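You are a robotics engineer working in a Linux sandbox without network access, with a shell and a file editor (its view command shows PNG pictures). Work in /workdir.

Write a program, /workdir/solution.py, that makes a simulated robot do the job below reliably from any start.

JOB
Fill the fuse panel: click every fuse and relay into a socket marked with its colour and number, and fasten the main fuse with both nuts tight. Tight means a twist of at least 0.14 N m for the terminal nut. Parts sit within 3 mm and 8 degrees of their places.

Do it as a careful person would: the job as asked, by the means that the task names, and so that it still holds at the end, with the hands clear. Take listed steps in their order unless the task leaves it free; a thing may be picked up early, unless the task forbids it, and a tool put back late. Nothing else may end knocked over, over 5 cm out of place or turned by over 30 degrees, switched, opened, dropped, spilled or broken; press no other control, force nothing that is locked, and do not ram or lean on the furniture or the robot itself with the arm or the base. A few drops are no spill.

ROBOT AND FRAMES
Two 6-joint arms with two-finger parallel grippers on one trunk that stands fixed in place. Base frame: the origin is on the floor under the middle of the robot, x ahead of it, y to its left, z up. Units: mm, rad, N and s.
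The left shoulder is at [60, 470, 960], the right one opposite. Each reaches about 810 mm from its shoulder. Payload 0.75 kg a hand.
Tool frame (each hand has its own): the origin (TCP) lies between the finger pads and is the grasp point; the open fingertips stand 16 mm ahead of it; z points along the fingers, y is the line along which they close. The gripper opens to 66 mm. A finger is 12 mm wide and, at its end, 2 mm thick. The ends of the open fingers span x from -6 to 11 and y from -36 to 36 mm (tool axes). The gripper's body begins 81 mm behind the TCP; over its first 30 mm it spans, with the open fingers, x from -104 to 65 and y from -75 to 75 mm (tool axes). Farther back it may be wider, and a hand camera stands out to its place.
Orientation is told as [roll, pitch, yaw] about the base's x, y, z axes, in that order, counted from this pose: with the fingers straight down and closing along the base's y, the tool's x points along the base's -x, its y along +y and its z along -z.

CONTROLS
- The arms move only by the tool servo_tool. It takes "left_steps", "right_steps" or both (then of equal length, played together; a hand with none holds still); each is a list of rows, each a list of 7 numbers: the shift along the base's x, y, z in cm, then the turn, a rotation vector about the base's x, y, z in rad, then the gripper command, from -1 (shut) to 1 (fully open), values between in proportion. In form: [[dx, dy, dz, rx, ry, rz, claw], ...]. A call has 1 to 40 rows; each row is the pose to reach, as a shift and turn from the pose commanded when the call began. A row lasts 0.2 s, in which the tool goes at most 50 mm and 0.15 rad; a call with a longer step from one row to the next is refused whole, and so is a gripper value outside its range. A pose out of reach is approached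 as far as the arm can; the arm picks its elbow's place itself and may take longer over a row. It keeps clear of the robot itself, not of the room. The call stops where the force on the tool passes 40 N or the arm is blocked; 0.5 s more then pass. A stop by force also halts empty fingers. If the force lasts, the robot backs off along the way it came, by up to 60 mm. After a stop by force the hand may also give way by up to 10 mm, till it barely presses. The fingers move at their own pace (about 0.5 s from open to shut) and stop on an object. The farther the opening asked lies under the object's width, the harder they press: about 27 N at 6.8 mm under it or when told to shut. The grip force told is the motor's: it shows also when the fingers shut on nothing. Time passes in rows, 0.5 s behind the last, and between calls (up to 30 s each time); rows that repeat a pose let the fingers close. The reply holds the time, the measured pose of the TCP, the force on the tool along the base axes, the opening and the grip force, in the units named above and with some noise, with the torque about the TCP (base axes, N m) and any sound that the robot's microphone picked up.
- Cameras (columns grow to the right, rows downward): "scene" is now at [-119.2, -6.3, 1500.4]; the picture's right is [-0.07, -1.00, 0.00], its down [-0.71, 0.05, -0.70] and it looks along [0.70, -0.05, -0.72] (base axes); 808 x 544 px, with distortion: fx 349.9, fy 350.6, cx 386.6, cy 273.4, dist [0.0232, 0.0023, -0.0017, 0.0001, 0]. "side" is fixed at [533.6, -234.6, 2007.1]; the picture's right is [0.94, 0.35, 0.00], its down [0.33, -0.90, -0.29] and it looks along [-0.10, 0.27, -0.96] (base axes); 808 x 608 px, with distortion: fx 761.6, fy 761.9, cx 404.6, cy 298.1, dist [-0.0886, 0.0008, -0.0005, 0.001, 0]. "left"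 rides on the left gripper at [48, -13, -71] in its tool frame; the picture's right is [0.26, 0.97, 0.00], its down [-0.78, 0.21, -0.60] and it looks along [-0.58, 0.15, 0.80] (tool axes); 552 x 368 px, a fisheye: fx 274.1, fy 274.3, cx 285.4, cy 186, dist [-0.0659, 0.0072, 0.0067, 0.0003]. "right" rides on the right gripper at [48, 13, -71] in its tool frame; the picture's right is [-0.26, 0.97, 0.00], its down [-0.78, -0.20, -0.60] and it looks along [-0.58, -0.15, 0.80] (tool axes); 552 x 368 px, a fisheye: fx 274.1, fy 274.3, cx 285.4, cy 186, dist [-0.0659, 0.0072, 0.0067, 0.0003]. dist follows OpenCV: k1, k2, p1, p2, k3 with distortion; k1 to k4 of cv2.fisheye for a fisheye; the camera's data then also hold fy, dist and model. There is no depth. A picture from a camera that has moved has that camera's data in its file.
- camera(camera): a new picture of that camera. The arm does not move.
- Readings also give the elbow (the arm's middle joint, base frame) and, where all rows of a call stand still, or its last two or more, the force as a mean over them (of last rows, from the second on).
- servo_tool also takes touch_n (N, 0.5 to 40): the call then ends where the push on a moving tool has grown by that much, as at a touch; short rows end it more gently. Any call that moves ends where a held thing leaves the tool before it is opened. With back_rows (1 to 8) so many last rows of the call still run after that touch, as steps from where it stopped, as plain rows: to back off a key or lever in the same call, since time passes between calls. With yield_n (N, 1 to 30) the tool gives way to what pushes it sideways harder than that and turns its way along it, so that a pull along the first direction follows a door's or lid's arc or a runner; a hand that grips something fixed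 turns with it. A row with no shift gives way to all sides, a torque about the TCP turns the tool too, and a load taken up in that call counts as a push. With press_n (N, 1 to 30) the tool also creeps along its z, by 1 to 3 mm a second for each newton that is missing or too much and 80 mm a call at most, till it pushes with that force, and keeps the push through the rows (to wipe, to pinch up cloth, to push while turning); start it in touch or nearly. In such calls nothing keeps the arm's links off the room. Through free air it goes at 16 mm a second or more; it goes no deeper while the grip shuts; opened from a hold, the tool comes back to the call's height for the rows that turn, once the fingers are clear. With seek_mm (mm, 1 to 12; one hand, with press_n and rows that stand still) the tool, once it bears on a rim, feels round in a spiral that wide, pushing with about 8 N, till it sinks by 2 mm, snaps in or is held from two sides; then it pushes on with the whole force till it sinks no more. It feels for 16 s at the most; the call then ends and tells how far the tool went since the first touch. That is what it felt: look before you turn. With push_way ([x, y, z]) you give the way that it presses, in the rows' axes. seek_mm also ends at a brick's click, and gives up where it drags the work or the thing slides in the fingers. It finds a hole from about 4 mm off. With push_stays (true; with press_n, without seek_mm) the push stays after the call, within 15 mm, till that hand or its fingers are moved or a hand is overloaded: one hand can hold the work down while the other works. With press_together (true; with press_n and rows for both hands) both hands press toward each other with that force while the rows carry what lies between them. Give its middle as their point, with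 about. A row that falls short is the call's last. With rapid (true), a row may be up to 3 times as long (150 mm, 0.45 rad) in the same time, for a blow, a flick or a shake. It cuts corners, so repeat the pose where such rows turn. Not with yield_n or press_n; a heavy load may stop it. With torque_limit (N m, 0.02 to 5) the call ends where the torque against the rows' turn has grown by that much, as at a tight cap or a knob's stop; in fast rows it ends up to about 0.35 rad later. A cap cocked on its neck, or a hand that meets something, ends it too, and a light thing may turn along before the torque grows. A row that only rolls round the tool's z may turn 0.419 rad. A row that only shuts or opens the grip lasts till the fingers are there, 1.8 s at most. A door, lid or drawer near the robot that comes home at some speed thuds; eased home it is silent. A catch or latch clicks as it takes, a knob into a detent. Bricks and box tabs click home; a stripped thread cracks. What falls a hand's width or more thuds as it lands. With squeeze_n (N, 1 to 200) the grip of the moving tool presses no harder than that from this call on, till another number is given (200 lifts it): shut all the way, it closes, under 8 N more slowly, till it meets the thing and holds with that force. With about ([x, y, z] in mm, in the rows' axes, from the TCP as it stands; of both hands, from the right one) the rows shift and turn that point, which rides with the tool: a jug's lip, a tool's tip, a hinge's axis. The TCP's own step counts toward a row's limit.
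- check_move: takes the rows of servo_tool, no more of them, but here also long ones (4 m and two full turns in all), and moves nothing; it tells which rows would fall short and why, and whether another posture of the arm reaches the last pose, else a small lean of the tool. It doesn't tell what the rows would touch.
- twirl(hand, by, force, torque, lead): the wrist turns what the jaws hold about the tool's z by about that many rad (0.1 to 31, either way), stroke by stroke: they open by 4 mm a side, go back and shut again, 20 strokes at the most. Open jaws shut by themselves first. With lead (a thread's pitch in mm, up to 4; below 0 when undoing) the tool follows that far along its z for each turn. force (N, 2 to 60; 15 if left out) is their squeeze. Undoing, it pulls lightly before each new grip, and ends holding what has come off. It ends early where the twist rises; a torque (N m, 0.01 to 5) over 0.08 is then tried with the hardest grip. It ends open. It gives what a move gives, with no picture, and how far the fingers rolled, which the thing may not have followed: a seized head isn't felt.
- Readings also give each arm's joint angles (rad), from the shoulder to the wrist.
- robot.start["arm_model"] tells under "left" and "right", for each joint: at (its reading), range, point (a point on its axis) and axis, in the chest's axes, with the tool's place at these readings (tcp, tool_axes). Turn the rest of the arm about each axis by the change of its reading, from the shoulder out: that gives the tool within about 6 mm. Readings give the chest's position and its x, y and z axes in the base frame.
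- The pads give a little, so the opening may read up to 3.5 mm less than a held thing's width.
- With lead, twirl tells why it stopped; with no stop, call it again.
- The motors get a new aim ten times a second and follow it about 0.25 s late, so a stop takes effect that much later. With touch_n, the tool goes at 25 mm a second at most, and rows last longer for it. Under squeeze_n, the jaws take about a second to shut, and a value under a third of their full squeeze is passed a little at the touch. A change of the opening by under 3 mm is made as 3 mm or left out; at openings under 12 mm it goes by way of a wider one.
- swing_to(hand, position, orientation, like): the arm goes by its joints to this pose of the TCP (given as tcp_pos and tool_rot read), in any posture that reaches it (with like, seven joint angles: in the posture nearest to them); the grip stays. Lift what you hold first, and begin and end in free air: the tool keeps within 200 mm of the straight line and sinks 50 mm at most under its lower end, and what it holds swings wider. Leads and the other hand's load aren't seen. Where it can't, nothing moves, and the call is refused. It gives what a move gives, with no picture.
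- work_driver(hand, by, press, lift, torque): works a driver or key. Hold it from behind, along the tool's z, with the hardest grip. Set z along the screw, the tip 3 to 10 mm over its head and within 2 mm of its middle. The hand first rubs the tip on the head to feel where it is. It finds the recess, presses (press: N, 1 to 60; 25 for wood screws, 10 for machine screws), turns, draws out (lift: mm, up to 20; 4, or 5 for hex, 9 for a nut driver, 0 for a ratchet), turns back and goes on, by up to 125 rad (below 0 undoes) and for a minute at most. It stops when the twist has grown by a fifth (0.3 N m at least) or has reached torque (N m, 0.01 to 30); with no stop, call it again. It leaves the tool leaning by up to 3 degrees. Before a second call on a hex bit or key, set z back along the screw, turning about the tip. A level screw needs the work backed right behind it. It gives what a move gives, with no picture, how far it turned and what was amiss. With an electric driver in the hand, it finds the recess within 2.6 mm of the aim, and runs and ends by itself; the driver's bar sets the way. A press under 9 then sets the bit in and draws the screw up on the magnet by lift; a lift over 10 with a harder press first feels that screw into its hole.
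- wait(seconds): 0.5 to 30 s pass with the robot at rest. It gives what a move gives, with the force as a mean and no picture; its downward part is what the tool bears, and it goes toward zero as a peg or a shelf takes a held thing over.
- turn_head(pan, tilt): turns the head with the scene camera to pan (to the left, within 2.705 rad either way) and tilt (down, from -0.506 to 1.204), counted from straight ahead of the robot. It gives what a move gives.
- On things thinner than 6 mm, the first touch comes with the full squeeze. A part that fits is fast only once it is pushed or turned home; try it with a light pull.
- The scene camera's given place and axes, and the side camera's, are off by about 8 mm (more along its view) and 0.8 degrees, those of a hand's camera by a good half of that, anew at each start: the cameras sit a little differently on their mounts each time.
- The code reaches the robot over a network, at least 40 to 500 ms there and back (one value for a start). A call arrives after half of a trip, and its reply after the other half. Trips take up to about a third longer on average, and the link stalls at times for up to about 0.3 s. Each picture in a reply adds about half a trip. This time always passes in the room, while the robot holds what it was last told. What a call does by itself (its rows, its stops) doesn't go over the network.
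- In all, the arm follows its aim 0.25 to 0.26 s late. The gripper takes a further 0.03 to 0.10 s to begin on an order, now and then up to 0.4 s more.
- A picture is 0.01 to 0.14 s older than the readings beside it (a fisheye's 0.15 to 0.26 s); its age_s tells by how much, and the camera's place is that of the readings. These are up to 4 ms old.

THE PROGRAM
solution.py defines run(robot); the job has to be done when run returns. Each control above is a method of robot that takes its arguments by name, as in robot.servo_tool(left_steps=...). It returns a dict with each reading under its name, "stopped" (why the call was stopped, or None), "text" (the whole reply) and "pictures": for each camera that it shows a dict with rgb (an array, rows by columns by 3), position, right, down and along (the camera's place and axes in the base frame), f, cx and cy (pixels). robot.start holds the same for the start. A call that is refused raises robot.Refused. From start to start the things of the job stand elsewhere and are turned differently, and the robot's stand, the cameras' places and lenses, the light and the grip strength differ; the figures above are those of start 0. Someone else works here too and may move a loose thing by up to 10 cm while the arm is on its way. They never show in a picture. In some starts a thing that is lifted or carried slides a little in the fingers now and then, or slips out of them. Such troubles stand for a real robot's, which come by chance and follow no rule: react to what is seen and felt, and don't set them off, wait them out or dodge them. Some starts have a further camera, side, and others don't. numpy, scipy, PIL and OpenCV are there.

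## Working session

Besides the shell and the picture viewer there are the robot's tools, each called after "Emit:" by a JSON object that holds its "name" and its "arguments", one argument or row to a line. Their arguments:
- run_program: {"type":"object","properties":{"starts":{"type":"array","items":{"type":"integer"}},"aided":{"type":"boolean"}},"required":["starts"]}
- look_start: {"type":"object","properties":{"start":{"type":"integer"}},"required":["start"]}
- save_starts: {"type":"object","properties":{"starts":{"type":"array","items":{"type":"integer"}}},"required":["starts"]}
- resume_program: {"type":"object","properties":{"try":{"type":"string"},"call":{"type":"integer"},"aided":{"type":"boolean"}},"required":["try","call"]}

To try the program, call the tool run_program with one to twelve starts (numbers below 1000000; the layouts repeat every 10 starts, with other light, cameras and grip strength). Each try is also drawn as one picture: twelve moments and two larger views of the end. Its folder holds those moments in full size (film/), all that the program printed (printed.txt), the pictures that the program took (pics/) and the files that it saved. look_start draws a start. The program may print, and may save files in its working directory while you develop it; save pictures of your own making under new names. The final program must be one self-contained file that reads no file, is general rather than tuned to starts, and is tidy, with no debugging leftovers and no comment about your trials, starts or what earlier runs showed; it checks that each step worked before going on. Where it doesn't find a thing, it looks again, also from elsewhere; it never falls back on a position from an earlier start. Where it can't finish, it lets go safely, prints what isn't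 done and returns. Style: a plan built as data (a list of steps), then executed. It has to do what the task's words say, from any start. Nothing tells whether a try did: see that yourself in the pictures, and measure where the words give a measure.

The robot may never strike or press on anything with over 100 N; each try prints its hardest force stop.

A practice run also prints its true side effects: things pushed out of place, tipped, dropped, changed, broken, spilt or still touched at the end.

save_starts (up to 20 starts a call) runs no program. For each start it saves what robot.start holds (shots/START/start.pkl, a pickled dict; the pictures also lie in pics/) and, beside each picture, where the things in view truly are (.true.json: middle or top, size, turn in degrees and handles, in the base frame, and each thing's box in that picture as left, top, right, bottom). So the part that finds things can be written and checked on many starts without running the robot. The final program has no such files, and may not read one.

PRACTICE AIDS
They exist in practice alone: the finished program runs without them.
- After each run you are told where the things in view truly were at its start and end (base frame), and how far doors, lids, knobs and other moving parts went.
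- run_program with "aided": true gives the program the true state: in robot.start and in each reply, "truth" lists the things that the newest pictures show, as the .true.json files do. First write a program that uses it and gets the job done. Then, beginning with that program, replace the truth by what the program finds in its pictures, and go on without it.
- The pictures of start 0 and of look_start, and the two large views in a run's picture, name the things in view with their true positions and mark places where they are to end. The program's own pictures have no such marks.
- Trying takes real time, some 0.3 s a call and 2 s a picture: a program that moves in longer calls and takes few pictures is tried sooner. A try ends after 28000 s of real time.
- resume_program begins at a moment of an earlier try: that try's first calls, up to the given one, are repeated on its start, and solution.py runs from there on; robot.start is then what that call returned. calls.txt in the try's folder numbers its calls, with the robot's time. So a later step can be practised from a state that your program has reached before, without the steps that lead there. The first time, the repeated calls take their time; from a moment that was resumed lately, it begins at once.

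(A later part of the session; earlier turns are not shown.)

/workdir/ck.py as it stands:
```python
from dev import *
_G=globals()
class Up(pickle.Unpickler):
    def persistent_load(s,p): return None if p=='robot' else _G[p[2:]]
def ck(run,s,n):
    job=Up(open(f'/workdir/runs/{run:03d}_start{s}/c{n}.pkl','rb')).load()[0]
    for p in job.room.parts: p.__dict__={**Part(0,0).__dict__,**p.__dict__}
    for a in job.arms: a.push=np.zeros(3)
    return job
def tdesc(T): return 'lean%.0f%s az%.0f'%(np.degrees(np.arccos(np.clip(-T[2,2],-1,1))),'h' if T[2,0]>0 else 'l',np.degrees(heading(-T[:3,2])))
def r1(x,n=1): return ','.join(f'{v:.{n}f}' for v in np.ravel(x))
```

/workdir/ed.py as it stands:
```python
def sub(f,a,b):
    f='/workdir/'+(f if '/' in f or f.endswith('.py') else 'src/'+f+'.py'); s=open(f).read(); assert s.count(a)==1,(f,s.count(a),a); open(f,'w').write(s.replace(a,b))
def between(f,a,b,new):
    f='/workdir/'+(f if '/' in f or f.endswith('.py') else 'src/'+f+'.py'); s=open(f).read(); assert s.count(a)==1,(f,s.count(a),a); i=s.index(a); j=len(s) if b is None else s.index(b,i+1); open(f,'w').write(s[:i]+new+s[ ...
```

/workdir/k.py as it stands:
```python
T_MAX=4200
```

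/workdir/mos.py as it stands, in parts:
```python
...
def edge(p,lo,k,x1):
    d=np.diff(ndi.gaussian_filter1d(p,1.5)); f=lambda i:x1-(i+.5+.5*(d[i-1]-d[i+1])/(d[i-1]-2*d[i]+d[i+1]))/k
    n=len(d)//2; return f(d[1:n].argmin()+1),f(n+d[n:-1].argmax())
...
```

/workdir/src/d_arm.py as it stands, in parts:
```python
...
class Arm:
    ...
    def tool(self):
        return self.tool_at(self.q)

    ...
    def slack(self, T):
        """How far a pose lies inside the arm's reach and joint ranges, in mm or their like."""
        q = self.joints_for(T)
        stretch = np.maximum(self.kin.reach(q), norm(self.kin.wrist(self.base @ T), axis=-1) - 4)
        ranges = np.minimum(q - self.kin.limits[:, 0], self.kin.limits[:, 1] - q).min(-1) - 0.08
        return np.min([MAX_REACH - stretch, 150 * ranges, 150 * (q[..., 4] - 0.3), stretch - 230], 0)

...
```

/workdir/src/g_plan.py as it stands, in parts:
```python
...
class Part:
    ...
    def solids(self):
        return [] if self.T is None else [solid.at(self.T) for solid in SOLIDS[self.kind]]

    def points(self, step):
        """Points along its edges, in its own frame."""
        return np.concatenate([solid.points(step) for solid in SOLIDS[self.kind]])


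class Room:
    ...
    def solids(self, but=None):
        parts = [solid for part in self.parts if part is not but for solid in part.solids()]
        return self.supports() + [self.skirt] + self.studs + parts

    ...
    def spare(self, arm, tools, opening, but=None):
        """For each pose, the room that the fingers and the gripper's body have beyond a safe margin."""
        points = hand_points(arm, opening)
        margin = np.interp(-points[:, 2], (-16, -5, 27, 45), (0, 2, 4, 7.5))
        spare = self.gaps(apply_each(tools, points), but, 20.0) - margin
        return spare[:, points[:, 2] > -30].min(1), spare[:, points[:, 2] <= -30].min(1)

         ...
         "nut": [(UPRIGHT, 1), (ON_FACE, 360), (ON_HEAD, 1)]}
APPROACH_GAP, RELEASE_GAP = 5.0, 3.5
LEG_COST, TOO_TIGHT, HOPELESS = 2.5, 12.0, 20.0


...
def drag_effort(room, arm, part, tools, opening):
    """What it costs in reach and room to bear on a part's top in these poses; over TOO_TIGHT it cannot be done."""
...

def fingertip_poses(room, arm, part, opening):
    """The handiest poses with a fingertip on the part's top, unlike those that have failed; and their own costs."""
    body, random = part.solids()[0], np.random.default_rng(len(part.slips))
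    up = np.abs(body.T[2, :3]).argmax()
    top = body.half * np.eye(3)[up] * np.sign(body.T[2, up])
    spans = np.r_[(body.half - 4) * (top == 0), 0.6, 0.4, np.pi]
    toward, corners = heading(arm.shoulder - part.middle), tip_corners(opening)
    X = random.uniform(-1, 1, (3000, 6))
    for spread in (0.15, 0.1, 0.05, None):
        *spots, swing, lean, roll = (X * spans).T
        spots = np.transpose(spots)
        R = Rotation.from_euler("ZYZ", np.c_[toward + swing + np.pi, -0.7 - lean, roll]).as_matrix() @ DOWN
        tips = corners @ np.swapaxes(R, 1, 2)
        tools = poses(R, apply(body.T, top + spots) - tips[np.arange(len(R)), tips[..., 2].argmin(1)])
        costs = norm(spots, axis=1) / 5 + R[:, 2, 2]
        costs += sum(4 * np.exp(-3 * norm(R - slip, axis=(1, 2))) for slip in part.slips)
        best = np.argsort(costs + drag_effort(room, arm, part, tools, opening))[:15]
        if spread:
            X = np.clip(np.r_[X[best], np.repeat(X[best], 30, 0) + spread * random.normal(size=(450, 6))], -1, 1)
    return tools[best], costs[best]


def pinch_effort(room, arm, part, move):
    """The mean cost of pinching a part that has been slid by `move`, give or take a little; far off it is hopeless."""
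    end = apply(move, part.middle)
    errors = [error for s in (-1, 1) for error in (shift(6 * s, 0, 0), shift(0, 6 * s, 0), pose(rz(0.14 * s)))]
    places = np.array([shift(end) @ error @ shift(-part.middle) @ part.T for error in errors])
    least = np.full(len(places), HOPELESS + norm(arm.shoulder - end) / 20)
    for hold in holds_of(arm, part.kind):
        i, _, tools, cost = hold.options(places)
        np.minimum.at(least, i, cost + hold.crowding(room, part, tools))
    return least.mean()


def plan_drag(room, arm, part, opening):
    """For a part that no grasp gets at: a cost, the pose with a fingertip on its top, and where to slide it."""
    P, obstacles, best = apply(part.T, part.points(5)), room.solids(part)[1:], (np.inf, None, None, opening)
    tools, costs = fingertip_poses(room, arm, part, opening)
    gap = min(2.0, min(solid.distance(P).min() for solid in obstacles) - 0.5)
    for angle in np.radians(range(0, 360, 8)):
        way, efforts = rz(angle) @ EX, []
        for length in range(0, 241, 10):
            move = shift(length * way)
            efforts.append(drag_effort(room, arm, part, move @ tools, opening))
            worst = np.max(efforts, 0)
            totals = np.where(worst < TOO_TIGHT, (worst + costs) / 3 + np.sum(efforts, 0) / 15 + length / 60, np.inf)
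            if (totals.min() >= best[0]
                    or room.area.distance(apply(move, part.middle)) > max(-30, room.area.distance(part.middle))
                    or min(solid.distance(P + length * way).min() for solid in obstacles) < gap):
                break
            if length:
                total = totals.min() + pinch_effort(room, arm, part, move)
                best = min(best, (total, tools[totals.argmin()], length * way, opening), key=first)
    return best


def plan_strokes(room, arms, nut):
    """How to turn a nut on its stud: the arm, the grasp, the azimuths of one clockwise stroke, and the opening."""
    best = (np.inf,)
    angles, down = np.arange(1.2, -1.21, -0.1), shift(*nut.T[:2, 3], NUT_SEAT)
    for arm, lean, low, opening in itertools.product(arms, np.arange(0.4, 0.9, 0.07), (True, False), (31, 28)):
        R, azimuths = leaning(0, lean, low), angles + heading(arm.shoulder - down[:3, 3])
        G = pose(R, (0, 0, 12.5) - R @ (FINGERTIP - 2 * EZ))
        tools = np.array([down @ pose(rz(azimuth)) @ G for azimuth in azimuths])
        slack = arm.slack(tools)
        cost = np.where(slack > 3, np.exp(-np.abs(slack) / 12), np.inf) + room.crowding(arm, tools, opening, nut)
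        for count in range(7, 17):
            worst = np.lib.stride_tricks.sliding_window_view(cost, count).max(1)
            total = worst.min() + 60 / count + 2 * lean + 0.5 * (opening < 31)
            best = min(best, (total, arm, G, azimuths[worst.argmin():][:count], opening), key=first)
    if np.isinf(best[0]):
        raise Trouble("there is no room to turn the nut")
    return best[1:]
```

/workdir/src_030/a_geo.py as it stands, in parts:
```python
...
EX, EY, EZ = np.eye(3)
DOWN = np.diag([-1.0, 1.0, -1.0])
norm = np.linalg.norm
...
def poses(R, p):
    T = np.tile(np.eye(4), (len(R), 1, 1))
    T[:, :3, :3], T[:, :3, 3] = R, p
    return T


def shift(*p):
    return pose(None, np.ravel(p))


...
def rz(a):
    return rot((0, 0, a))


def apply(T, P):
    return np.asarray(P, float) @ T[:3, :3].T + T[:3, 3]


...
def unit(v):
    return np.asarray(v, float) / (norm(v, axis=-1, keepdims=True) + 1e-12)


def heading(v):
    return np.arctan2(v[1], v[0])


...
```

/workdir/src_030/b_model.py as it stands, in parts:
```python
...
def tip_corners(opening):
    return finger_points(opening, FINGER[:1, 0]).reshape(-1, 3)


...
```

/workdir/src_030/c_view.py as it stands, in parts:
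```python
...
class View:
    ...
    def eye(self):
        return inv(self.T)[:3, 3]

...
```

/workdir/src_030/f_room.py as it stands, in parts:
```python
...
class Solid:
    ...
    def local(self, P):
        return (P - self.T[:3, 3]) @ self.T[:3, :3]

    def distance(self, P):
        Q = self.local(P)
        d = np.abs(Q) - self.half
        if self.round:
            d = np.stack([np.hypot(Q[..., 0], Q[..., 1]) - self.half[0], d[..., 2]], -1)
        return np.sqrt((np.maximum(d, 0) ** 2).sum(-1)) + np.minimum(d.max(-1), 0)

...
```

```bash
cd /workdir && cp -r src src_032 && cat ed.py && python3 - <<'E'
from ed import *
between('src/g_plan.py','def fingertip_poses','def pinch_effort','''def tipping(part, tips, way):
    """What it costs to slide a part that way by these points of its top: it tips when it bears on an edge."""
    body = part.solids()[0]
    feet = body.local(tips + 2 * FRICTION * (tips[:, 2:] - body.T[2, 3]) * way)
    margin = (body.half - np.abs(feet))[:, np.abs(body.T[2, :3]) < 0.7].min(1)
    return 14 / (1 + np.exp(margin / 1.2 - 1))


def fingertip_poses(room, arm, part, opening, way):
    """The handiest poses with a fingertip on the part's top, unlike those that have failed; its places; their costs."""
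    body, random = part.solids()[0], np.random.default_rng(len(part.slips))
    up = np.abs(body.T[2, :3]).argmax()
    top = body.half * np.eye(3)[up] * np.sign(body.T[2, up])
    spans = np.r_[(body.half - 3.5) * (top == 0), 0.6, 0.4, np.pi]
    toward, corners = heading(arm.shoulder - part.middle), tip_corners(opening)
    X = random.uniform(-1, 1, (3000, 6))
    for spread in (0.15, 0.1, 0.05, 0.03, None):
        *spots, swing, lean, roll = (X * spans).T
        tips = apply(body.T, top + np.transpose(spots))
        R = Rotation.from_euler("ZYZ", np.c_[toward + swing + np.pi, -0.7 - lean, roll]).as_matrix() @ DOWN
        turned = corners @ np.swapaxes(R, 1, 2)
        tools = poses(R, tips - turned[np.arange(len(R)), turned[..., 2].argmin(1)])
        costs = norm(spots, axis=0) / 5 + R[:, 2, 2]
        costs += sum(4 * np.exp(-3 * norm(R - slip, axis=(1, 2))) for slip in part.slips)
        best = np.argsort(costs + tipping(part, tips, way) + drag_effort(room, arm, part, tools, opening))[:15]
        if spread:
            X = np.clip(np.r_[X[best], np.repeat(X[best], 30, 0) + spread * random.normal(size=(450, 6))], -1, 1)
    return tools[best], tips[best], costs[best]


''')
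between('src/g_plan.py','def plan_drag','def plan_strokes','''def best_slide(room, arm, part, opening, likely_way):
    """The cheapest straight slide with the fingertip set down for a likely way: its cost, the pose, and the shift."""
    P, obstacles, best = apply(part.T, part.points(5)), room.solids(part)[1:], (np.inf, None, EX)
    tools, tips, own_costs = fingertip_poses(room, arm, part, opening, likely_way)
    gap = min(2.0, min(solid.distance(P).min() for solid in obstacles) - 0.5)
    for angle in np.radians(range(0, 360, 8)):
        way, efforts = rz(angle) @ EX, []
        costs = own_costs + tipping(part, tips, way)
        for length in range(0, 241, 10):
            move = shift(length * way)
            efforts.append(drag_effort(room, arm, part, move @ tools, opening))
            worst = np.max(efforts, 0)
            totals = np.where(worst < TOO_TIGHT, (worst + costs) / 3 + np.sum(efforts, 0) / 15 + length / 60, np.inf)
            if (totals.min() >= best[0]
                    or room.area.distance(apply(move, part.middle)) > max(-30, room.area.distance(part.middle))
                    or min(solid.distance(P + length * way).min() for solid in obstacles) < gap):
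                break
            if length:
                total = totals.min() + pinch_effort(room, arm, part, move)
                best = min(best, (total, tools[totals.argmin()], length * way), key=first)
    return best


def plan_drag(room, arm, part, opening):
    """For a part that no grasp gets at: a cost, the pose with a fingertip on its top, the shift and the opening."""
    rough = best_slide(room, arm, part, opening, np.zeros(3))
    return *min(rough, best_slide(room, arm, part, opening, unit(rough[2])), key=first), opening


''')
sub('src/g_plan.py','APPROACH_GAP, RELEASE_GAP = 5.0, 3.5\n','APPROACH_GAP, RELEASE_GAP = 5.0, 3.5\nFRICTION = 0.8                              # of a part on the bench\n')
E
./mk.sh src/*.py x_dev.py k.py; cat > t80.py <<'E'
from ck import *
import time
for run,s,n,col,places in ((31,53,294,'yellow',[(127,71),(131,115),(138,86),(142,88)]),(30,40,None,None,None),(31,58,None,None,None),(30,48,None,None,None)):
    if n is None:
        ev=[l.split() for l in open(f'runs/{run:03d}_start{s}/ev.txt')]; D=[e for e in ev if e[2]=='DRAG']
    else: D=[[n,0,0,col,'blade',f'{x},{y},-25'] for x,y in places]
    for e in D:
        n=sorted(c for c in (int(f.split('/c')[-1][:-4]) for f in glob.glob(f'runs/{run:03d}_start{s}/c*.pkl')) if c<=int(e[0]))[-1]
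        job=ck(run,s,n); p0=np.array(e[5].split(','),float)
        part=min((p for p in job.room.parts if p.name==e[3]+' '+e[4] and p.T is not None),key=lambda p:norm(p.middle-p0)); part.T=shift((p0-part.middle)*(1,1,0))@part.T
        arm=min(job.arms,key=lambda a:norm(a.shoulder-part.middle))
        for op in (12,66):
            t=time.time(); c,tool,way,o=plan_drag(job.room,arm,part,op)
            if tool is None: print(s,'none'); continue
            body=part.solids()[0]; P=apply(tool,tip_corners(op)); tip=P[P[:,2].argmin()]; feet=body.local(tip+.8*9*unit(way))
            print(s,r1(part.middle,0),op,'cost %.1f'%c,tdesc(tool),r1(way,0),'spot',r1(body.local(tip)),'margin',r1((body.half-abs(feet))[[0,2]]),'slack %.1f'%arm.slack(tool),'spare',r1(job.room.spare(arm,shift(0,0,-1.5)@tool[None],op,part)),'%.1fs'%(time.time()-t))
E
python3 t80.py; ./e.sh 31 58 170 215 'detect|stock'
```

```text
def sub(f,a,b):
    f='/workdir/'+(f if '/' in f or f.endswith('.py') else 'src/'+f+'.py'); s=open(f).read(); assert s.count(a)==1,(f,s.count(a),a); open(f,'w').write(s.replace(a,b))
def between(f,a,b,new):
    f='/workdir/'+(f if '/' in f or f.endswith('.py') else 'src/'+f+'.py'); s=open(f).read(); assert s.count(a)==1,(f,s.count(a),a); i=s.index(a); j=len(s) if b is None else s.index(b,i+1); open(f,'w').write(s[:i]+new+s[j:])
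53 127,71,-25 12 cost 14.3 lean44l az149 35,197,0 spot -7.8,4.5,-1.9 margin 11.8,4.0 slack 0.5 spare -2.0,-2.0 6.4s
53 127,71,-25 66 cost 14.0 lean41l az162 35,197,0 spot -7.3,4.5,-4.1 margin 12.2,1.8 slack 0.2 spare -0.0,0.9 6.5s
53 131,115,-25 12 cost 7.9 lean43l az145 28,158,0 spot -0.2,4.5,0.3 margin 9.7,6.2 slack 9.8 spare 7.8,6.7 10.7s
53 131,115,-25 66 cost 7.9 lean44l az146 28,158,0 spot -0.0,4.5,0.1 margin 9.5,6.0 slack 8.0 spare 6.8,6.3 10.9s
53 138,86,-25 12 cost 10.6 lean47l az139 7,200,0 spot -1.3,4.5,-2.8 margin 11.5,2.4 slack 0.4 spare 6.2,-0.6 8.2s
53 138,86,-25 66 cost 10.7 lean49l az129 7,200,0 spot -3.6,4.5,-2.3 margin 13.8,2.9 slack 0.7 spare 6.2,2.7 5.8s
53 142,88,-25 12 cost 11.3 lean48l az138 7,190,0 spot -8.4,4.5,-0.8 margin 10.4,4.4 slack 0.1 spare 5.1,-1.4 7.9s
53 142,88,-25 66 cost 14.3 lean50l az134 7,190,0 spot -2.4,4.5,-3.0 margin 12.6,2.2 slack 1.8 spare 7.8,2.6 5.4s
40 145,39,-25 12 cost 3.9 lean40l az146 5,140,0 spot -0.0,4.5,-0.0 margin 7.6,8.7 slack 15.8 spare 7.6,8.1 17.2s
40 145,39,-25 66 cost 3.9 lean44l az128 5,140,0 spot 0.0,4.5,0.0 margin 7.7,8.7 slack 18.2 spare 7.6,10.8 15.2s
40 112,116,-25 12 cost 1.5 lean28l az142 18,36,0 spot -0.1,4.5,0.0 margin 7.5,9.9 slack 35.1 spare 8.2,12.5 8.7s
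40 112,116,-25 66 cost 1.4 lean27l az145 18,36,0 spot 0.1,4.5,0.1 margin 7.3,10.0 slack 23.8 spare 8.2,12.5 8.2s
58 125,240,-24 12 cost 1.9 lean21l az180 2,70,0 spot 0.0,4.5,-0.1 margin 7.4,10.3 slack 53.9 spare 5.3,9.4 17.6s
58 125,240,-24 66 cost 1.7 lean21l az-156 11,17,0 spot 0.0,4.5,0.1 margin 8.0,8.0 slack 66.7 spare 6.0,12.5 18.4s
48 125,241,-25 12 cost 2.0 lean21l az178 2,70,0 spot 0.0,4.5,-0.3 margin 7.4,10.5 slack 57.3 spare 5.0,8.0 17.6s
48 125,241,-25 66 cost 1.7 lean17h az-156 17,11,0 spot 0.0,4.5,0.1 margin 9.9,5.6 slack 74.2 spare 4.6,12.5 23.8s
175 420 track yellow blade 80/86 -0.3,0.1,0.1 0.0,0.1,0.4 panel 181/202 0.5,0.0,0.2
175 420 track orange blade 86/90 0.0,-0.5,-0.1 0.1,-0.1,0.3 panel 97/97 0.1,-0.1,0.4
175 420 found 125,240,-24 -0.00,1.00,0.00 True
175 420 DRAG red blade 125,240,-24
175 420 dragplan 1.5 lean17h az-156 18,-8,0 12 sl46
175 420 dragplan 1.4 lean17h az-156 18,-8,0 66.0 sl74
177 449 track red blade 62/69 0.2,0.2,-0.7 0.1,-0.1,0.1 
181 456 track red blade 45/60 -0.0,0.2,0.7 -0.1,-0.1,-1.2 
183 457 track red blade 45/59 -0.2,0.5,0.3 -0.0,-0.0,0.2 
185 460 FIND red blade 145,232,-24
199 476 track yellow blade 58/65 -0.4,0.5,-0.2 -0.0,0.0,-0.6 panel 131/147 -0.0,-0.0,0.2
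199 476 found 145,232,-25 -0.01,1.00,-0.00 True
199 476 dragged 145,232,-25
199 476 pick red blade left 29 145,232,-25 lean27l az171 sl29 -> 12,204,-6 lean27l az90 
201 485 track red blade 59/71 1.7,0.2,-0.8 -0.0,-0.2,0.4 
203 487 track red blade 45/70 -0.0,-0.1,0.1 -0.0,-0.2,0.5 
205 491 grip op 27.7 F 33.5 143.7,232.4,-26.0
207 493 gauge red blade 39/54 d0.4 n1 -0.6,0.2,-0.1 0.0,0.9,0.0 op 27.7 
207 493 put red blade -7,80,4 lean28l az-150
210 500 gauge red blade 44/54 d0.3 n1 1.0,0.1,0.6 0.1,0.5,-0.4 op 27.7 panel 209/242 -0.4,0.3,0.3
211 502 release red blade -6.2,80.3,4.4 81.1,-46.7,-46.8
213 505 pick red blade left 29 -16,75,5 lean42h az-150 sl90 -> -48,-40,-7 lean48l az90 last
215 512 track red blade 64/69 -0.4,-0.4,0.1 0.0,-0.1,0.2 panel 341/366 0.0,0.3,-0.0
```

```bash
cd /workdir && sed -i 's|return 14 / (1 + np.exp(margin / 1.2 - 1))|return 24 / (1 + np.exp(margin / 1.2 - 1))|' src/g_plan.py; grep -l torque_limit *.py src*/*.py 2>/dev/null; grep -n torque_limit e*.py src_016/*.py | cut -c1-220; cat e18.py; ls runs | tail -30 | tr '\n' ' '; grep -l torque_limit runs/*/calls.txt
```

```text
e11.py
e11.py:16:            st=a.play(a.spaced([a.kin.forward(q+a.lead(q,w)) for q,w in zip(qs,way)]),torque_limit=lim)
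RESUME={'path':'/workdir/runs/031_start47/c1250.pkl'}
def rd(arm):
    M=np.array(arm.reply[arm.side+'_moment']); lag=(arm.kin.inverse(arm.command)-arm.q)[5]
    return '%.0f/%.0f'%(-100*M@arm.read[:3,2],100*lag/0.055)
def experiment(job):
    global SETTLING_ROWS
    for stud,side,lean,azc,h in ((1,1,0.68,-100,12.5),(1,1,0.68,-100,10),(0,0,0.4,95,12.5),(0,0,0.82,115,12.5)):
        nut=job.nut_on(stud); w=Wrench(job,nut); arm=w.arm=job.arms[side]
        R=leaning(0,lean,True); w.G=pose(R,(0,0,h)-R@(FINGERTIP-2*EZ)); w.azimuths=np.radians(azc)+np.linspace(.25,-.25,6)
        ev('CFG',stud,side,lean,azc,h)
        w.engage()
        for i in range(2): w.stroke(False,True); w.swing_back(True)
        for closed in (False,True):
            if closed: arm.grip(0)
            C=arm.command; out=[rd(arm)]
            for a in (.01,.02,.03,.045,.06,.09,.12,.12,.12,.06,0):
                arm.play([C@pose(rz(a))]*2); out.append(rd(arm))
            ev('roll',closed,arm.reply[arm.side+'_grip_force'],*out); arm.grip(w.opening)
        w.stroke(False,True); w.swing_back(True)
        for closed,speed,hold in ((0,26,2),(1,26,2),(1,26,2),(1,26,0),(1,26,0),(0,8,0),(1,8,0),(1,8,0)):
            if closed: arm.grip(0)
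            f=arm.follow; arm.follow=lambda p,s,o=None:f(p,speed,o); SETTLING_ROWS=hold
            w.swing(1); del arm.follow; SETTLING_ROWS=2; out=[rd(arm)]
            for i in range(2): arm.play([arm.command]); out.append(rd(arm))
            C=arm.command; arm.play([C@pose(rz(.02)),C@pose(rz(.04))]); out.append('roll '+rd(arm))
            ev('swing',closed,speed,hold,*out,'F',r1(arm.reply[arm.side+'_contact_force'],0))
            arm.grip(w.opening); w.swing_back(False)
        arm.glide(above(arm.tool,25),8)
PLAN=[(True,[("experiment",experiment)])]
015_start33 015_start34 015_start35 015_start37 015_start38 016_start33 016_start35 017_start33 018_start33 019_start33 020_start33 021_start33 022_start33 023_start33 024_start33 025_start33 026_start33 027_start33 028_start33 029_start33 030_start40 030_start41 030_start43 030_start45 030_start47 030_start48 031_start47 031_start53 031_start58 032_start47 
```

```bash
cd /workdir && cat runs/032_start47/printed.txt | cut -c1-200 | head -80; grep -h "stroke\|STEP fasten\|TROUBLE" runs/031_start53/ev.txt | tail -130 | cut -c1-130 | awk 'NR%2==1' | head -70
```

```text
187 MB 26 steps 3175 s 795 real {'CFG': 4}
411 1000 TROUBLE the fingers cannot get at the yellow blade
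552 1318 TROUBLE the fingers do not get down to the black relay
805 1890 TROUBLE the fingers cannot get at the yellow blade
879 2079 STEP fasten nut 1
901 2138 stroke z12.8 43/66 tw0.08 op 30.8 start -0.2,-1.4,-0.0 end 0.7,0.2,1.7 lead 0,0,0,0,0,0 p71/71
909 2150 stroke z12.3 46/69 tw0.03 op 30.8 start 0.3,-0.1,-0.0 end 0.6,0.6,-1.2 lead -1,0,-1,-0,0,-2 p41/41
918 2166 stroke z12.2 41/69 tw0.01 op 18.8 start 0.1,-0.3,0.5 end 0.2,-1.7,0.2 lead -1,-0,-1,-0,-0,-1 p37/37
928 2182 stroke z12.3 44/67 tw-0.01 op 18.8 start 0.5,-0.3,0.7 end -0.0,-1.6,1.4 lead -2,1,-1,-0,-0,-1 p37/37
938 2199 stroke z12.2 47/67 tw0.01 op 18.5 start -0.9,0.1,-0.8 end 0.1,-0.7,-0.8 lead -2,1,-2,-0,-0,-1 p45/45
948 2215 stroke z11.5 46/69 tw-0.03 op 18.5 start -0.4,0.4,-0.6 end -0.5,-1.0,-0.2 lead -1,0,-2,-0,-0,-1 p38/38
958 2232 stroke z11.2 43/69 tw-0.15 op 18.5 start 0.0,-0.1,-0.4 end -0.1,-0.9,-0.3 lead -1,0,-1,-0,-0,-1 p38/38
968 2249 stroke z11.2 44/67 tw-0.04 op 18.5 start 0.4,-0.2,0.1 end 0.1,-1.5,0.6 lead -2,-0,-1,-0,-0,-1 p38/38
978 2266 stroke z11.2 47/66 tw-0.12 op 18.5 start -0.9,0.3,0.3 end -0.1,-0.5,-0.0 lead -1,0,-1,-0,-0,-1 p40/40
988 2283 stroke z10.9 42/67 tw-0.09 op 18.5 start 0.5,0.3,-0.5 end -0.0,-1.5,-0.1 lead -1,-0,-1,-0,-0,-1 p38/38
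998 2299 stroke z10.7 46/67 tw-0.11 op 18.5 start -0.3,0.3,0.5 end 0.1,-0.3,0.7 lead -1,0,-2,-0,-0,-1 p37/37
1008 2316 stroke z10.1 44/69 tw-0.18 op 18.5 start 0.8,-0.1,-0.3 end 0.1,-1.2,0.1 lead -1,0,-2,-0,-0,-1 p37/37
1018 2333 stroke z10.1 45/67 tw0.01 op 18.5 start -0.2,0.3,-1.0 end 0.1,-0.7,-0.6 lead -1,1,-1,-0,-0,-1 p38/38
1028 2350 stroke z9.9 49/67 tw0.04 op 18.5 start 0.3,-0.2,1.1 end 0.4,-1.6,0.9 lead -1,-0,-2,-0,-0,-1 p37/37
1038 2366 stroke z9.6 46/67 tw-0.18 op 18.8 start -0.5,0.1,-1.5 end 0.1,-0.4,-1.3 lead -1,-0,-1,-0,-0,-1 p36/36
1048 2383 stroke z9.4 47/66 tw-0.04 op 18.8 start -0.2,-0.3,0.9 end 0.0,-0.4,0.9 lead -1,-1,-1,-0,-0,-1 p42/42
1058 2400 stroke z9.1 43/67 tw-0.07 op 18.8 start -0.4,0.2,-0.4 end -0.5,-0.7,-0.1 lead -1,-0,-1,-0,-0,-1 p35/35
1068 2416 stroke z9.0 47/66 tw-0.10 op 18.8 start 0.1,-0.0,0.9 end 0.3,-1.4,0.5 lead -1,1,-1,-0,-0,-1 p42/42
1078 2434 stroke z8.8 52/67 tw-0.03 op 18.8 start 0.2,0.4,-0.1 end -0.2,-1.0,0.2 lead -1,1,-2,-0,-0,-1 p38/38
1088 2450 stroke z8.4 48/67 tw-0.04 op 18.8 start 0.7,-0.0,1.2 end -0.1,-0.9,1.1 lead -1,1,-2,-0,-0,-1 p37/37
1098 2467 stroke z8.2 48/67 tw-0.06 op 18.8 start 0.2,0.0,0.4 end 0.5,-1.6,0.8 lead -1,1,-2,-0,-0,-1 p35/35
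1108 2485 stroke z7.9 48/67 tw0.11 op 18.8 start -0.0,-0.1,0.9 end 0.0,-0.9,0.7 lead 0,1,-2,-0,-0,-1 p40/40
1118 2501 stroke z7.6 48/67 tw0.07 op 18.8 start 0.7,-0.4,0.7 end -0.0,-0.9,0.8 lead 0,2,-1,-0,-0,-1 p39/39
1128 2517 stroke z7.4 49/67 tw0.03 op 18.8 start 0.0,-0.1,1.0 end -0.2,-0.4,0.9 lead 1,1,-1,-0,-0,-1 p38/38
1138 2534 stroke z7.2 49/67 tw0.03 op 18.5 start -0.6,0.4,-1.0 end 0.5,-1.3,-0.0 lead 3,-1,1,-0,-0,-1 p41/41
1148 2551 stroke z6.3 45/69 tw0.08 op 18.8 start 3.8,-1.7,4.4 end 0.6,-2.0,4.4 lead 3,1,-1,-0,-0,-1 p43/43
1158 2569 stroke z6.6 49/67 tw0.20 op 18.8 start 4.4,-2.8,2.5 end 0.8,-1.8,2.2 lead 0,-1,-1,-0,-0,-1 p43/43
1167 2585 STEP fasten nut 2
1190 2648 stroke z12.8 56/74 tw0.07 op 31.4 start 0.5,-0.5,1.2 end 0.9,1.5,1.3 lead 0,0,0,0,0,0 p119/124
1198 2661 stroke z12.8 52/78 tw0.05 op 31.4 start 0.6,-0.6,1.4 end 0.9,0.0,0.2 lead -1,1,-2,-1,-1,-1 p85/87
1207 2678 stroke z12.8 55/78 tw-0.03 op 18.8 start 0.2,-0.5,-0.2 end -0.5,-0.3,0.0 lead -1,1,-2,-1,-1,-1 p72/74
1217 2696 stroke z12.5 59/78 tw-0.03 op 18.8 start 0.1,0.1,-0.6 end -0.1,0.2,0.3 lead -1,1,-1,-1,-1,-1 p72/73
1227 2713 stroke z12.2 56/78 tw-0.08 op 18.8 start -0.2,-0.3,-0.0 end -0.0,0.1,0.3 lead -1,1,-2,-1,-1,-1 p70/72
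1237 2731 stroke z11.9 59/78 tw-0.08 op 18.8 start 0.3,0.9,0.3 end 0.1,0.2,1.1 lead -1,0,-2,-1,-1,-1 p70/70
1247 2749 stroke z11.5 54/78 tw-0.09 op 18.5 start -0.0,-0.4,-0.2 end -0.6,0.0,-0.2 lead -1,1,-2,-1,-1,-1 p70/71
1257 2767 stroke z11.2 56/78 tw0.01 op 18.5 start 0.2,-0.3,0.1 end -0.3,0.1,0.7 lead -1,1,-2,-1,-1,-1 p72/73
1267 2785 stroke z11.0 52/77 tw-0.03 op 18.5 start 0.2,-0.3,-0.4 end -0.7,-0.1,0.2 lead -1,1,-2,-1,-1,-1 p65/66
1277 2803 stroke z10.5 55/78 tw-0.04 op 18.5 start 0.0,0.5,-0.2 end 0.6,0.2,0.6 lead -1,0,-2,-1,-1,-1 p68/69
1287 2820 stroke z10.2 52/78 tw0.01 op 18.8 start 0.1,-0.1,0.0 end -0.3,-0.0,0.6 lead -1,0,-2,-1,-1,-1 p64/64
1297 2838 stroke z9.9 54/78 tw-0.02 op 18.8 start 0.1,-0.5,-0.1 end -0.5,-0.0,0.4 lead -1,1,-2,-1,-1,-1 p65/65
1307 2856 stroke z9.5 47/78 tw-0.04 op 18.8 start 0.3,0.8,-0.3 end 0.2,0.3,0.1 lead -1,0,-2,-1,-1,-1 p63/63
1317 2874 stroke z9.3 54/78 tw-0.06 op 18.8 start 0.4,0.9,-0.2 end 0.4,0.1,0.9 lead -1,0,-2,-1,-1,-1 p64/64
1327 2892 stroke z9.0 48/78 tw-0.09 op 18.8 start -0.2,-1.0,-0.8 end -1.7,-0.4,-0.3 lead -1,1,-2,-1,-1,-1 p65/65
1337 2910 stroke z8.7 54/78 tw0.05 op 18.5 start 0.2,-0.0,-0.2 end -0.1,0.0,0.5 lead -1,1,-2,-1,-1,-1 p63/63
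1347 2928 stroke z8.3 53/78 tw-0.02 op 18.5 start 0.3,0.3,0.5 end 0.2,0.1,1.1 lead -1,0,-2,-1,-1,-1 p63/63
1357 2946 stroke z8.1 55/78 tw-0.06 op 18.5 start -0.0,-0.3,-0.6 end -0.6,-0.2,-0.3 lead -1,-0,-2,-1,-1,-1 p63/63
1367 2964 stroke z7.8 54/78 tw-0.01 op 18.5 start 0.3,0.7,-0.4 end 0.5,0.7,0.1 lead -1,0,-2,-1,-1,-1 p57/57
1377 2982 stroke z7.4 55/78 tw-0.04 op 18.8 start 0.4,0.4,-0.1 end 0.0,0.2,0.5 lead -1,-0,-2,-1,-1,-1 p58/58
1387 3000 stroke z7.0 52/78 tw0.17 op 18.8 start -0.0,-0.4,-0.2 end 0.6,0.8,0.4 lead -1,0,-2,-1,-1,-1 p57/57
1397 3018 stroke z6.8 38/64 tw0.11 op 18.8 start -0.2,0.4,-0.7 end -0.4,-0.1,-0.2 lead -1,0,-2,-1,-1,-1 p53/53
1407 3035 stroke z7.0 52/78 tw0.15 op 18.8 start -0.3,0.1,1.3 end 0.7,0.4,1.6 lead -0,0,-2,-1,-1,-1 p58/58
```

```bash
cd /workdir && cut -c1-210 runs/032_start47/ev.txt | grep -v "stroke\|track" | head -60; cat e11.py | head -30; grep -h "torque\|twist" runs/0*/ev.txt | grep -i stop | head
```

```text
1250 0 STEP experiment
1250 0 CFG 1 1 0.68 -100 12.5
1272 2703 roll False 0.0 -1/-6 14/11 13/9 16/16 12/21 13/28 -0/5 6/14 6/15 8/14 -18/-5 -4/-2
1285 2716 roll True 29.2 11/-8 5/17 33/32 26/27 33/24 35/25 48/48 46/41 42/38 45/38 -16/-14 -15/-3
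1294 2727 swing 0 26 2 4/11 7/11 5/10 roll 17/23 F 9,8,-3
1301 2736 swing 1 26 2 13/22 10/19 8/16 roll 38/52 F 6,5,-4
1308 2745 swing 1 26 2 9/24 12/21 9/21 roll 29/26 F 3,2,-7
1315 2754 swing 1 26 0 20/11 12/1 9/2 roll 42/41 F 10,9,-2
1322 2763 swing 1 26 0 18/29 10/26 6/26 roll 35/37 F 10,7,-4
1328 2772 swing 0 8 0 5/29 2/26 5/25 roll 8/17 F 10,7,-3
1335 2783 swing 1 8 0 12/22 11/23 14/23 roll 40/20 F 8,7,-6
1342 2794 swing 1 8 0 21/30 13/31 13/30 roll 32/13 F 6,5,-3
1345 2799 CFG 1 1 0.68 -100 10
1367 2823 roll False 0.0 -2/2 5/5 9/14 17/9 13/24 2/6 5/9 11/18 9/21 11/21 -14/-13 -7/3
1380 2836 roll True 29.1 -8/-2 4/14 26/24 37/19 33/16 28/21 37/26 49/35 40/35 42/35 -3/-7 -18/-24
1389 2847 swing 0 26 2 4/15 4/14 6/13 roll 6/17 F 6,5,-4
1396 2856 swing 1 26 2 31/30 26/30 24/30 roll 53/46 F 10,8,-3
1403 2865 swing 1 26 2 15/13 15/4 15/4 roll 43/35 F 8,6,-4
1410 2874 swing 1 26 0 21/9 14/-4 16/-3 roll 40/29 F 8,7,-5
1417 2883 swing 1 26 0 20/22 11/24 14/24 roll 45/27 F 8,8,-5
1423 2892 swing 0 8 0 4/18 3/18 4/18 roll 11/10 F 10,8,-2
1430 2903 swing 1 8 0 20/16 17/16 18/16 roll 36/16 F 4,4,-5
1437 2914 swing 1 8 0 31/38 24/38 20/28 roll 40/23 F 3,2,-6
1440 2919 CFG 0 0 0.4 95 12.5
1463 2950 roll False 0.0 -10/-9 9/11 8/-0 7/18 8/10 16/23 15/13 17/17 15/17 15/18 -8/-9 -7/-9
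1476 2962 roll True 29.1 2/-13 14/9 26/15 29/30 31/13 24/17 36/20 25/13 28/13 27/13 -15/-5 -21/-19
1485 2973 swing 0 26 2 7/3 6/3 1/3 roll 8/7 F -4,2,1
1492 2982 swing 1 26 2 24/10 19/6 19/6 roll 33/24 F -8,6,2
1499 2992 swing 1 26 2 21/17 20/17 22/17 roll 40/31 F -12,8,0
1506 3001 swing 1 26 0 38/27 27/20 29/20 roll 36/28 F -6,2,2
1513 3010 swing 1 26 0 33/22 21/18 18/18 roll 36/33 F -11,6,0
1519 3020 swing 0 8 0 8/11 11/11 10/11 roll 8/10 F 1,-3,3
1526 3030 swing 1 8 0 20/28 20/24 19/24 roll 36/19 F -4,1,4
1533 3040 swing 1 8 0 29/32 20/28 27/28 roll 29/36 F -9,5,-0
1536 3046 CFG 0 0 0.82 115 12.5
1558 3073 roll False 0.1 -4/-11 -3/26 7/76 -6/21 4/-30 1/-12 2/10 10/33 10/40 6/43 -7/-9 -9/-25
1571 3086 roll True 29.3 1/89 15/48 28/83 35/97 24/48 37/69 19/91 28/43 24/43 25/42 -11/60 -14/52
1580 3097 swing 0 26 2 13/35 14/34 13/31 roll 12/30 F -5,2,2
1587 3106 swing 1 26 2 20/18 26/18 26/12 roll 35/35 F -7,4,2
1594 3116 swing 1 26 2 31/25 32/25 34/24 roll 40/40 F -7,3,3
1601 3125 swing 1 26 0 27/31 20/34 23/32 roll 36/48 F -7,4,3
1608 3134 swing 1 26 0 34/37 28/35 30/35 roll 31/44 F -4,2,2
1614 3144 swing 0 8 0 10/25 8/24 13/26 roll 15/36 F -8,4,2
1621 3154 swing 1 8 0 21/21 22/16 24/16 roll 46/47 F -10,5,3
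1628 3165 swing 1 8 0 29/19 17/21 13/21 roll 42/41 F -9,5,3
1631 3171 STEP clear the hands away
def run(robot):
    x=X.load(robot,'/workdir/runs/010_start8/c4.pkl'); a=x.arms['right']; p=x.part('brass nut'); az=x.az; robot=x.robot; z=x.z
    try:
        G=pose(leaning(0,.68,True)); G[:3,3]=np.array([0,0,11.5])-G[:3,:3]@(FINGERTIP-2*EZ); d=.75
        at=lambda phi,z=z: shift(*STUDS[1],z)@pose(rz(az+phi))@G
        def mz():
            r=(a.base@a.tool)[:3,3]-apply(a.base,(*STUDS[1],z+11)); return round(a.reply['right_moment'][2]+np.cross(r,a.reply['right_contact_force'])[2]/1e3,2)
        ang=lambda: round(wrap(heading(-a.tool[:3,2])-az),2)
        for shut in(0,1):
            a.grip(0 if shut else 31); o=[]
            for f in np.arange(d,-d+.1,-.15): a.follow([a.joints_for(at(f-u)) for u in(.05,.1,.15)],16,ease=False); o.append((a.reply['right_moment'][2],float(mz())))
            print(shut,o); a.grip(31); a.follow([a.joints_for(at(f)) for f in np.linspace(-d,d,12)],26)
        for lim in(.1,.15,.2,.25,.3,.4):
            a.grip(0); a.follow([a.joints_for(at(d-u)) for u in(.0,.01)],16,ease=False)
            fs=np.arange(d-.04,-d,-.04); qs=[a.joints_for(at(f)) for f in fs]; way=np.sign(np.diff([a.q]+qs,axis=0))
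            st=a.play(a.spaced([a.kin.forward(q+a.lead(q,w)) for q,w in zip(qs,way)]),torque_limit=lim)
            print(lim,ang(),mz(),a.reply['right_moment'],(st or '')[:90],a.reply.get('heard'),a.opening); f0=ang(); a.anchor()
            a.grip(31); a.follow([a.joints_for(at(f)) for f in np.linspace(f0,d,12)],26)
        v=x.look(a,'turn'); p.T=shift(*STUDS[1],z); f=x.refit(p,[v],(.7,.7,1.5,.02,.02,.001)); print(p.T[2,3])
    finally: x.finish()
821 1935 STOP stopped in row 7 (left hand): the torque grew by the amount asked; the commanded pose is now the measured one
822 1936 TROUBLE the left arm was stopped: stopped in row 7 (left hand): the torque grew by the amount asked; the commanded pose is now the measured one
822 1936 probe 0.14 True stopped in row 7 (left hand): the torque grew by the amount asked; the commanded pose is now the measured one 0.06,0.05,-0.17 tw-0.15 az-0.75
826 1945 STOP stopped in row 7 (left hand): the torque grew by the amount asked; the commanded pose is now the measured one
827 1946 TROUBLE the left arm was stopped: stopped in row 7 (left hand): the torque grew by the amount asked; the commanded pose is now the measured one
827 1946 probe 0.18 True stopped in row 7 (left hand): the torque grew by the amount asked; the commanded pose is now the measured one -0.03,0.11,-0.20 tw-0.16 az-0.73
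1123 2437 STOP stopped in row 9 (left hand): the torque grew by the amount asked; the commanded pose is now the measured one
1124 2437 TROUBLE the left arm was stopped: stopped in row 9 (left hand): the torque grew by the amount asked; the commanded pose is now the measured one
1124 2437 probe 0.14 True stopped in row 9 (left hand): the torque grew by the amount asked; the commanded pose is now the measured one 0.08,-0.01,-0.21 tw-0.21 az-0.97
1331 2830 STOP stopped in row 9 (right hand): the torque grew by the amount asked; the commanded pose is now the measured one
```

```bash
cd /workdir && python3 - <<'E'
import re,numpy as np
for s in (47,53,58):
    rows=[];
    for l in open(f'/workdir/runs/031_start{s}/ev.txt'):
        e=l.split()
        if e[2] in('strokes','TROUBLE','FAILED') and rows is not None and int(e[0])>850 or e[2:4]==['STEP','fasten']:
            if rows: print('   ',' '.join(rows)); rows=[]
            print(s,l.strip()[:150])
        if e[2]=='stroke':
            st=np.array(e[9].split(','),float); en=np.array(e[11].split(','),float)
            if float(e[3][1:])<8.3: rows.append('%s/%s/%.0f,%.0f'%(e[3][1:],e[5][2:],np.hypot(*st[:2]),st[2]))
    print('   ',' '.join(rows))
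E
```

```text
47 760 1701 STEP fasten nut 1
    8.2/0.03/0,-0 8.2/0.08/0,-0 7.9/0.08/0,0 7.9/0.09/0,-0 7.5/0.12/0,0 7.5/0.05/1,0 7.1/0.23/0,1 7.1/0.17/0,0 6.8/0.21/1,0
47 932 2069 TROUBLE the left arm was stopped: stopped in row 12 (left hand): the held thing left the tool; the commanded pose is now the measured one
47 935 2073 FAILED fasten nut 1 the left arm was stopped: stopped in row 12 (left hand): the held thing left the tool; the commanded pose is now the meas
47 935 2073 STEP fasten nut 2
47 942 2089 TROUBLE the fingers do not get down to the brass nut
47 964 2139 strokes right lean39l az-0 14 31
    8.0/-0.04/1,-1 8.0/-0.11/0,-0 7.3/0.01/1,0 7.3/-0.04/1,-0 7.0/0.09/0,0 7.0/0.04/1,0 6.7/0.07/0,1 6.7/0.01/0,-1 6.9/0.02/1,-0 6.9/0.00/0,0 6.8/0.06/1,0 6.8/0.04/1,1 6.8/0.05/1,-0 6.8/0.03/1,-0 6.8/0.04/0,-0 6.8/0.13/0,0 6.7/0.07/0,1 6.7/0.22/0,0 6.7/0.12/0,-0 6.7/0.02/0,-0 6.8/0.13/1,0 6.8/0.14/1,-0 6.8/0.11/0,-0 6.8/0.19/0,0 6.8/0.09/0,-0 6.8/0.11/0,1 6.7/0.10/0,0 6.7/0.19/1,0 6.8/0.21/0,-1 6.8/0.17/1,0
47 1250 2679 STEP fasten nut 1
47 1250 2679 strokes left lean23l az-0 16 31
    6.8/0.11/2,-0 6.8/0.11/6,-5 6.8/0.11/6,-4
47 1269 2718 TROUBLE the left arm was stopped: stopped in row 11 (left hand): the held thing left the tool; the commanded pose is now the measured one
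47 1272 2722 FAILED fasten nut 1 the left arm was stopped: stopped in row 11 (left hand): the held thing left the tool; the commanded pose is now the mea
47 1272 2722 STEP fasten nut 1
47 1272 2722 strokes left lean23l az-0 16 31
    6.8/0.07/0,1 6.7/0.10/6,-5 6.5/0.11/6,-4
47 1290 2755 TROUBLE the left arm was stopped: stopped in row 5 (left hand): the held thing left the tool; the commanded pose is now the measured one
47 1293 2759 FAILED fasten nut 1 the left arm was stopped: stopped in row 5 (left hand): the held thing left the tool; the commanded pose is now the meas
    
53 879 2079 STEP fasten nut 1
53 896 2121 strokes left lean47l az-0 9 31
    8.2/-0.14/0,1 8.2/-0.06/0,0 7.9/-0.18/1,0 7.9/0.11/0,1 7.6/0.07/1,-0 7.6/0.07/1,1 7.4/-0.11/0,0 7.4/0.03/0,1 7.2/-0.17/2,-2 7.2/0.03/1,-1 6.3/0.04/1,0 6.3/0.08/4,4 6.6/0.30/3,-2 6.6/0.20/5,2 6.3/0.16/0,1
53 1167 2585 STEP fasten nut 2
53 1186 2635 strokes right lean39l az-0 11 31
    8.1/-0.06/1,1 8.1/-0.06/0,-1 7.8/-0.05/1,-0 7.8/-0.01/1,-0 7.4/-0.02/0,0 7.4/-0.04/1,-0 7.0/0.02/1,1 7.0/0.17/0,-0 6.8/0.10/1,-0 6.8/0.11/0,-1 7.0/0.18/0,0 7.0/0.15/0,1
58 597 1322 STEP fasten nut 1
    7.7/0.18/1,0 7.7/0.12/0,-0 7.1/0.14/1,0 7.1/0.23/1,0 6.9/0.20/0,1 6.9/0.19/1,1 6.8/0.20/0,0 6.8/0.06/1,1 6.9/0.18/0,1 6.9/0.15/1,0 6.4/0.17/2,-4 6.4/0.14/2,2 6.7/0.16/2,2 6.7/0.13/0,1 6.8/0.14/0,0 6.8/0.19/2,-4 6.8/0.25/3,2 6.8/0.22/1,1 6.8/0.22/0,1 6.8/0.19/1,1 6.8/0.21/0,1 6.8/0.25/0,0
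58 862 1881 TROUBLE the left arm was stopped: stopped in row 11 (left hand): the held thing left the tool; the commanded pose is now the measured one
58 865 1885 FAILED fasten nut 1 the left arm was stopped: stopped in row 11 (left hand): the held thing left the tool; the commanded pose is now the meas
58 865 1885 STEP fasten nut 2
58 884 1932 strokes right lean39l az-0 14 31
    7.6/0.02/1,1 7.6/0.03/0,-0 7.5/0.01/0,-0 7.5/-0.03/0,1 7.0/0.12/1,0 7.0/0.13/1,-0 6.8/0.19/0,0 6.8/0.20/0,0 6.8/0.10/0,0 6.8/0.16/1,0 6.7/0.14/0,1 6.7/0.18/1,0 6.7/0.19/0,0 6.7/0.16/0,-0 6.9/0.20/0,0
58 1094 2334 STEP fasten nut 1
58 1094 2334 strokes left lean23l az-0 16 31
    6.8/0.07/0,1 6.6/0.12/0,1 6.8/0.10/0,1 6.8/0.16/1,1 6.8/0.15/0,1 6.9/0.17/0,1 6.9/0.28/2,-3 6.8/0.23/2,2 6.8/0.30/1,1 6.7/0.23/0,1 6.7/0.26/0,1
```

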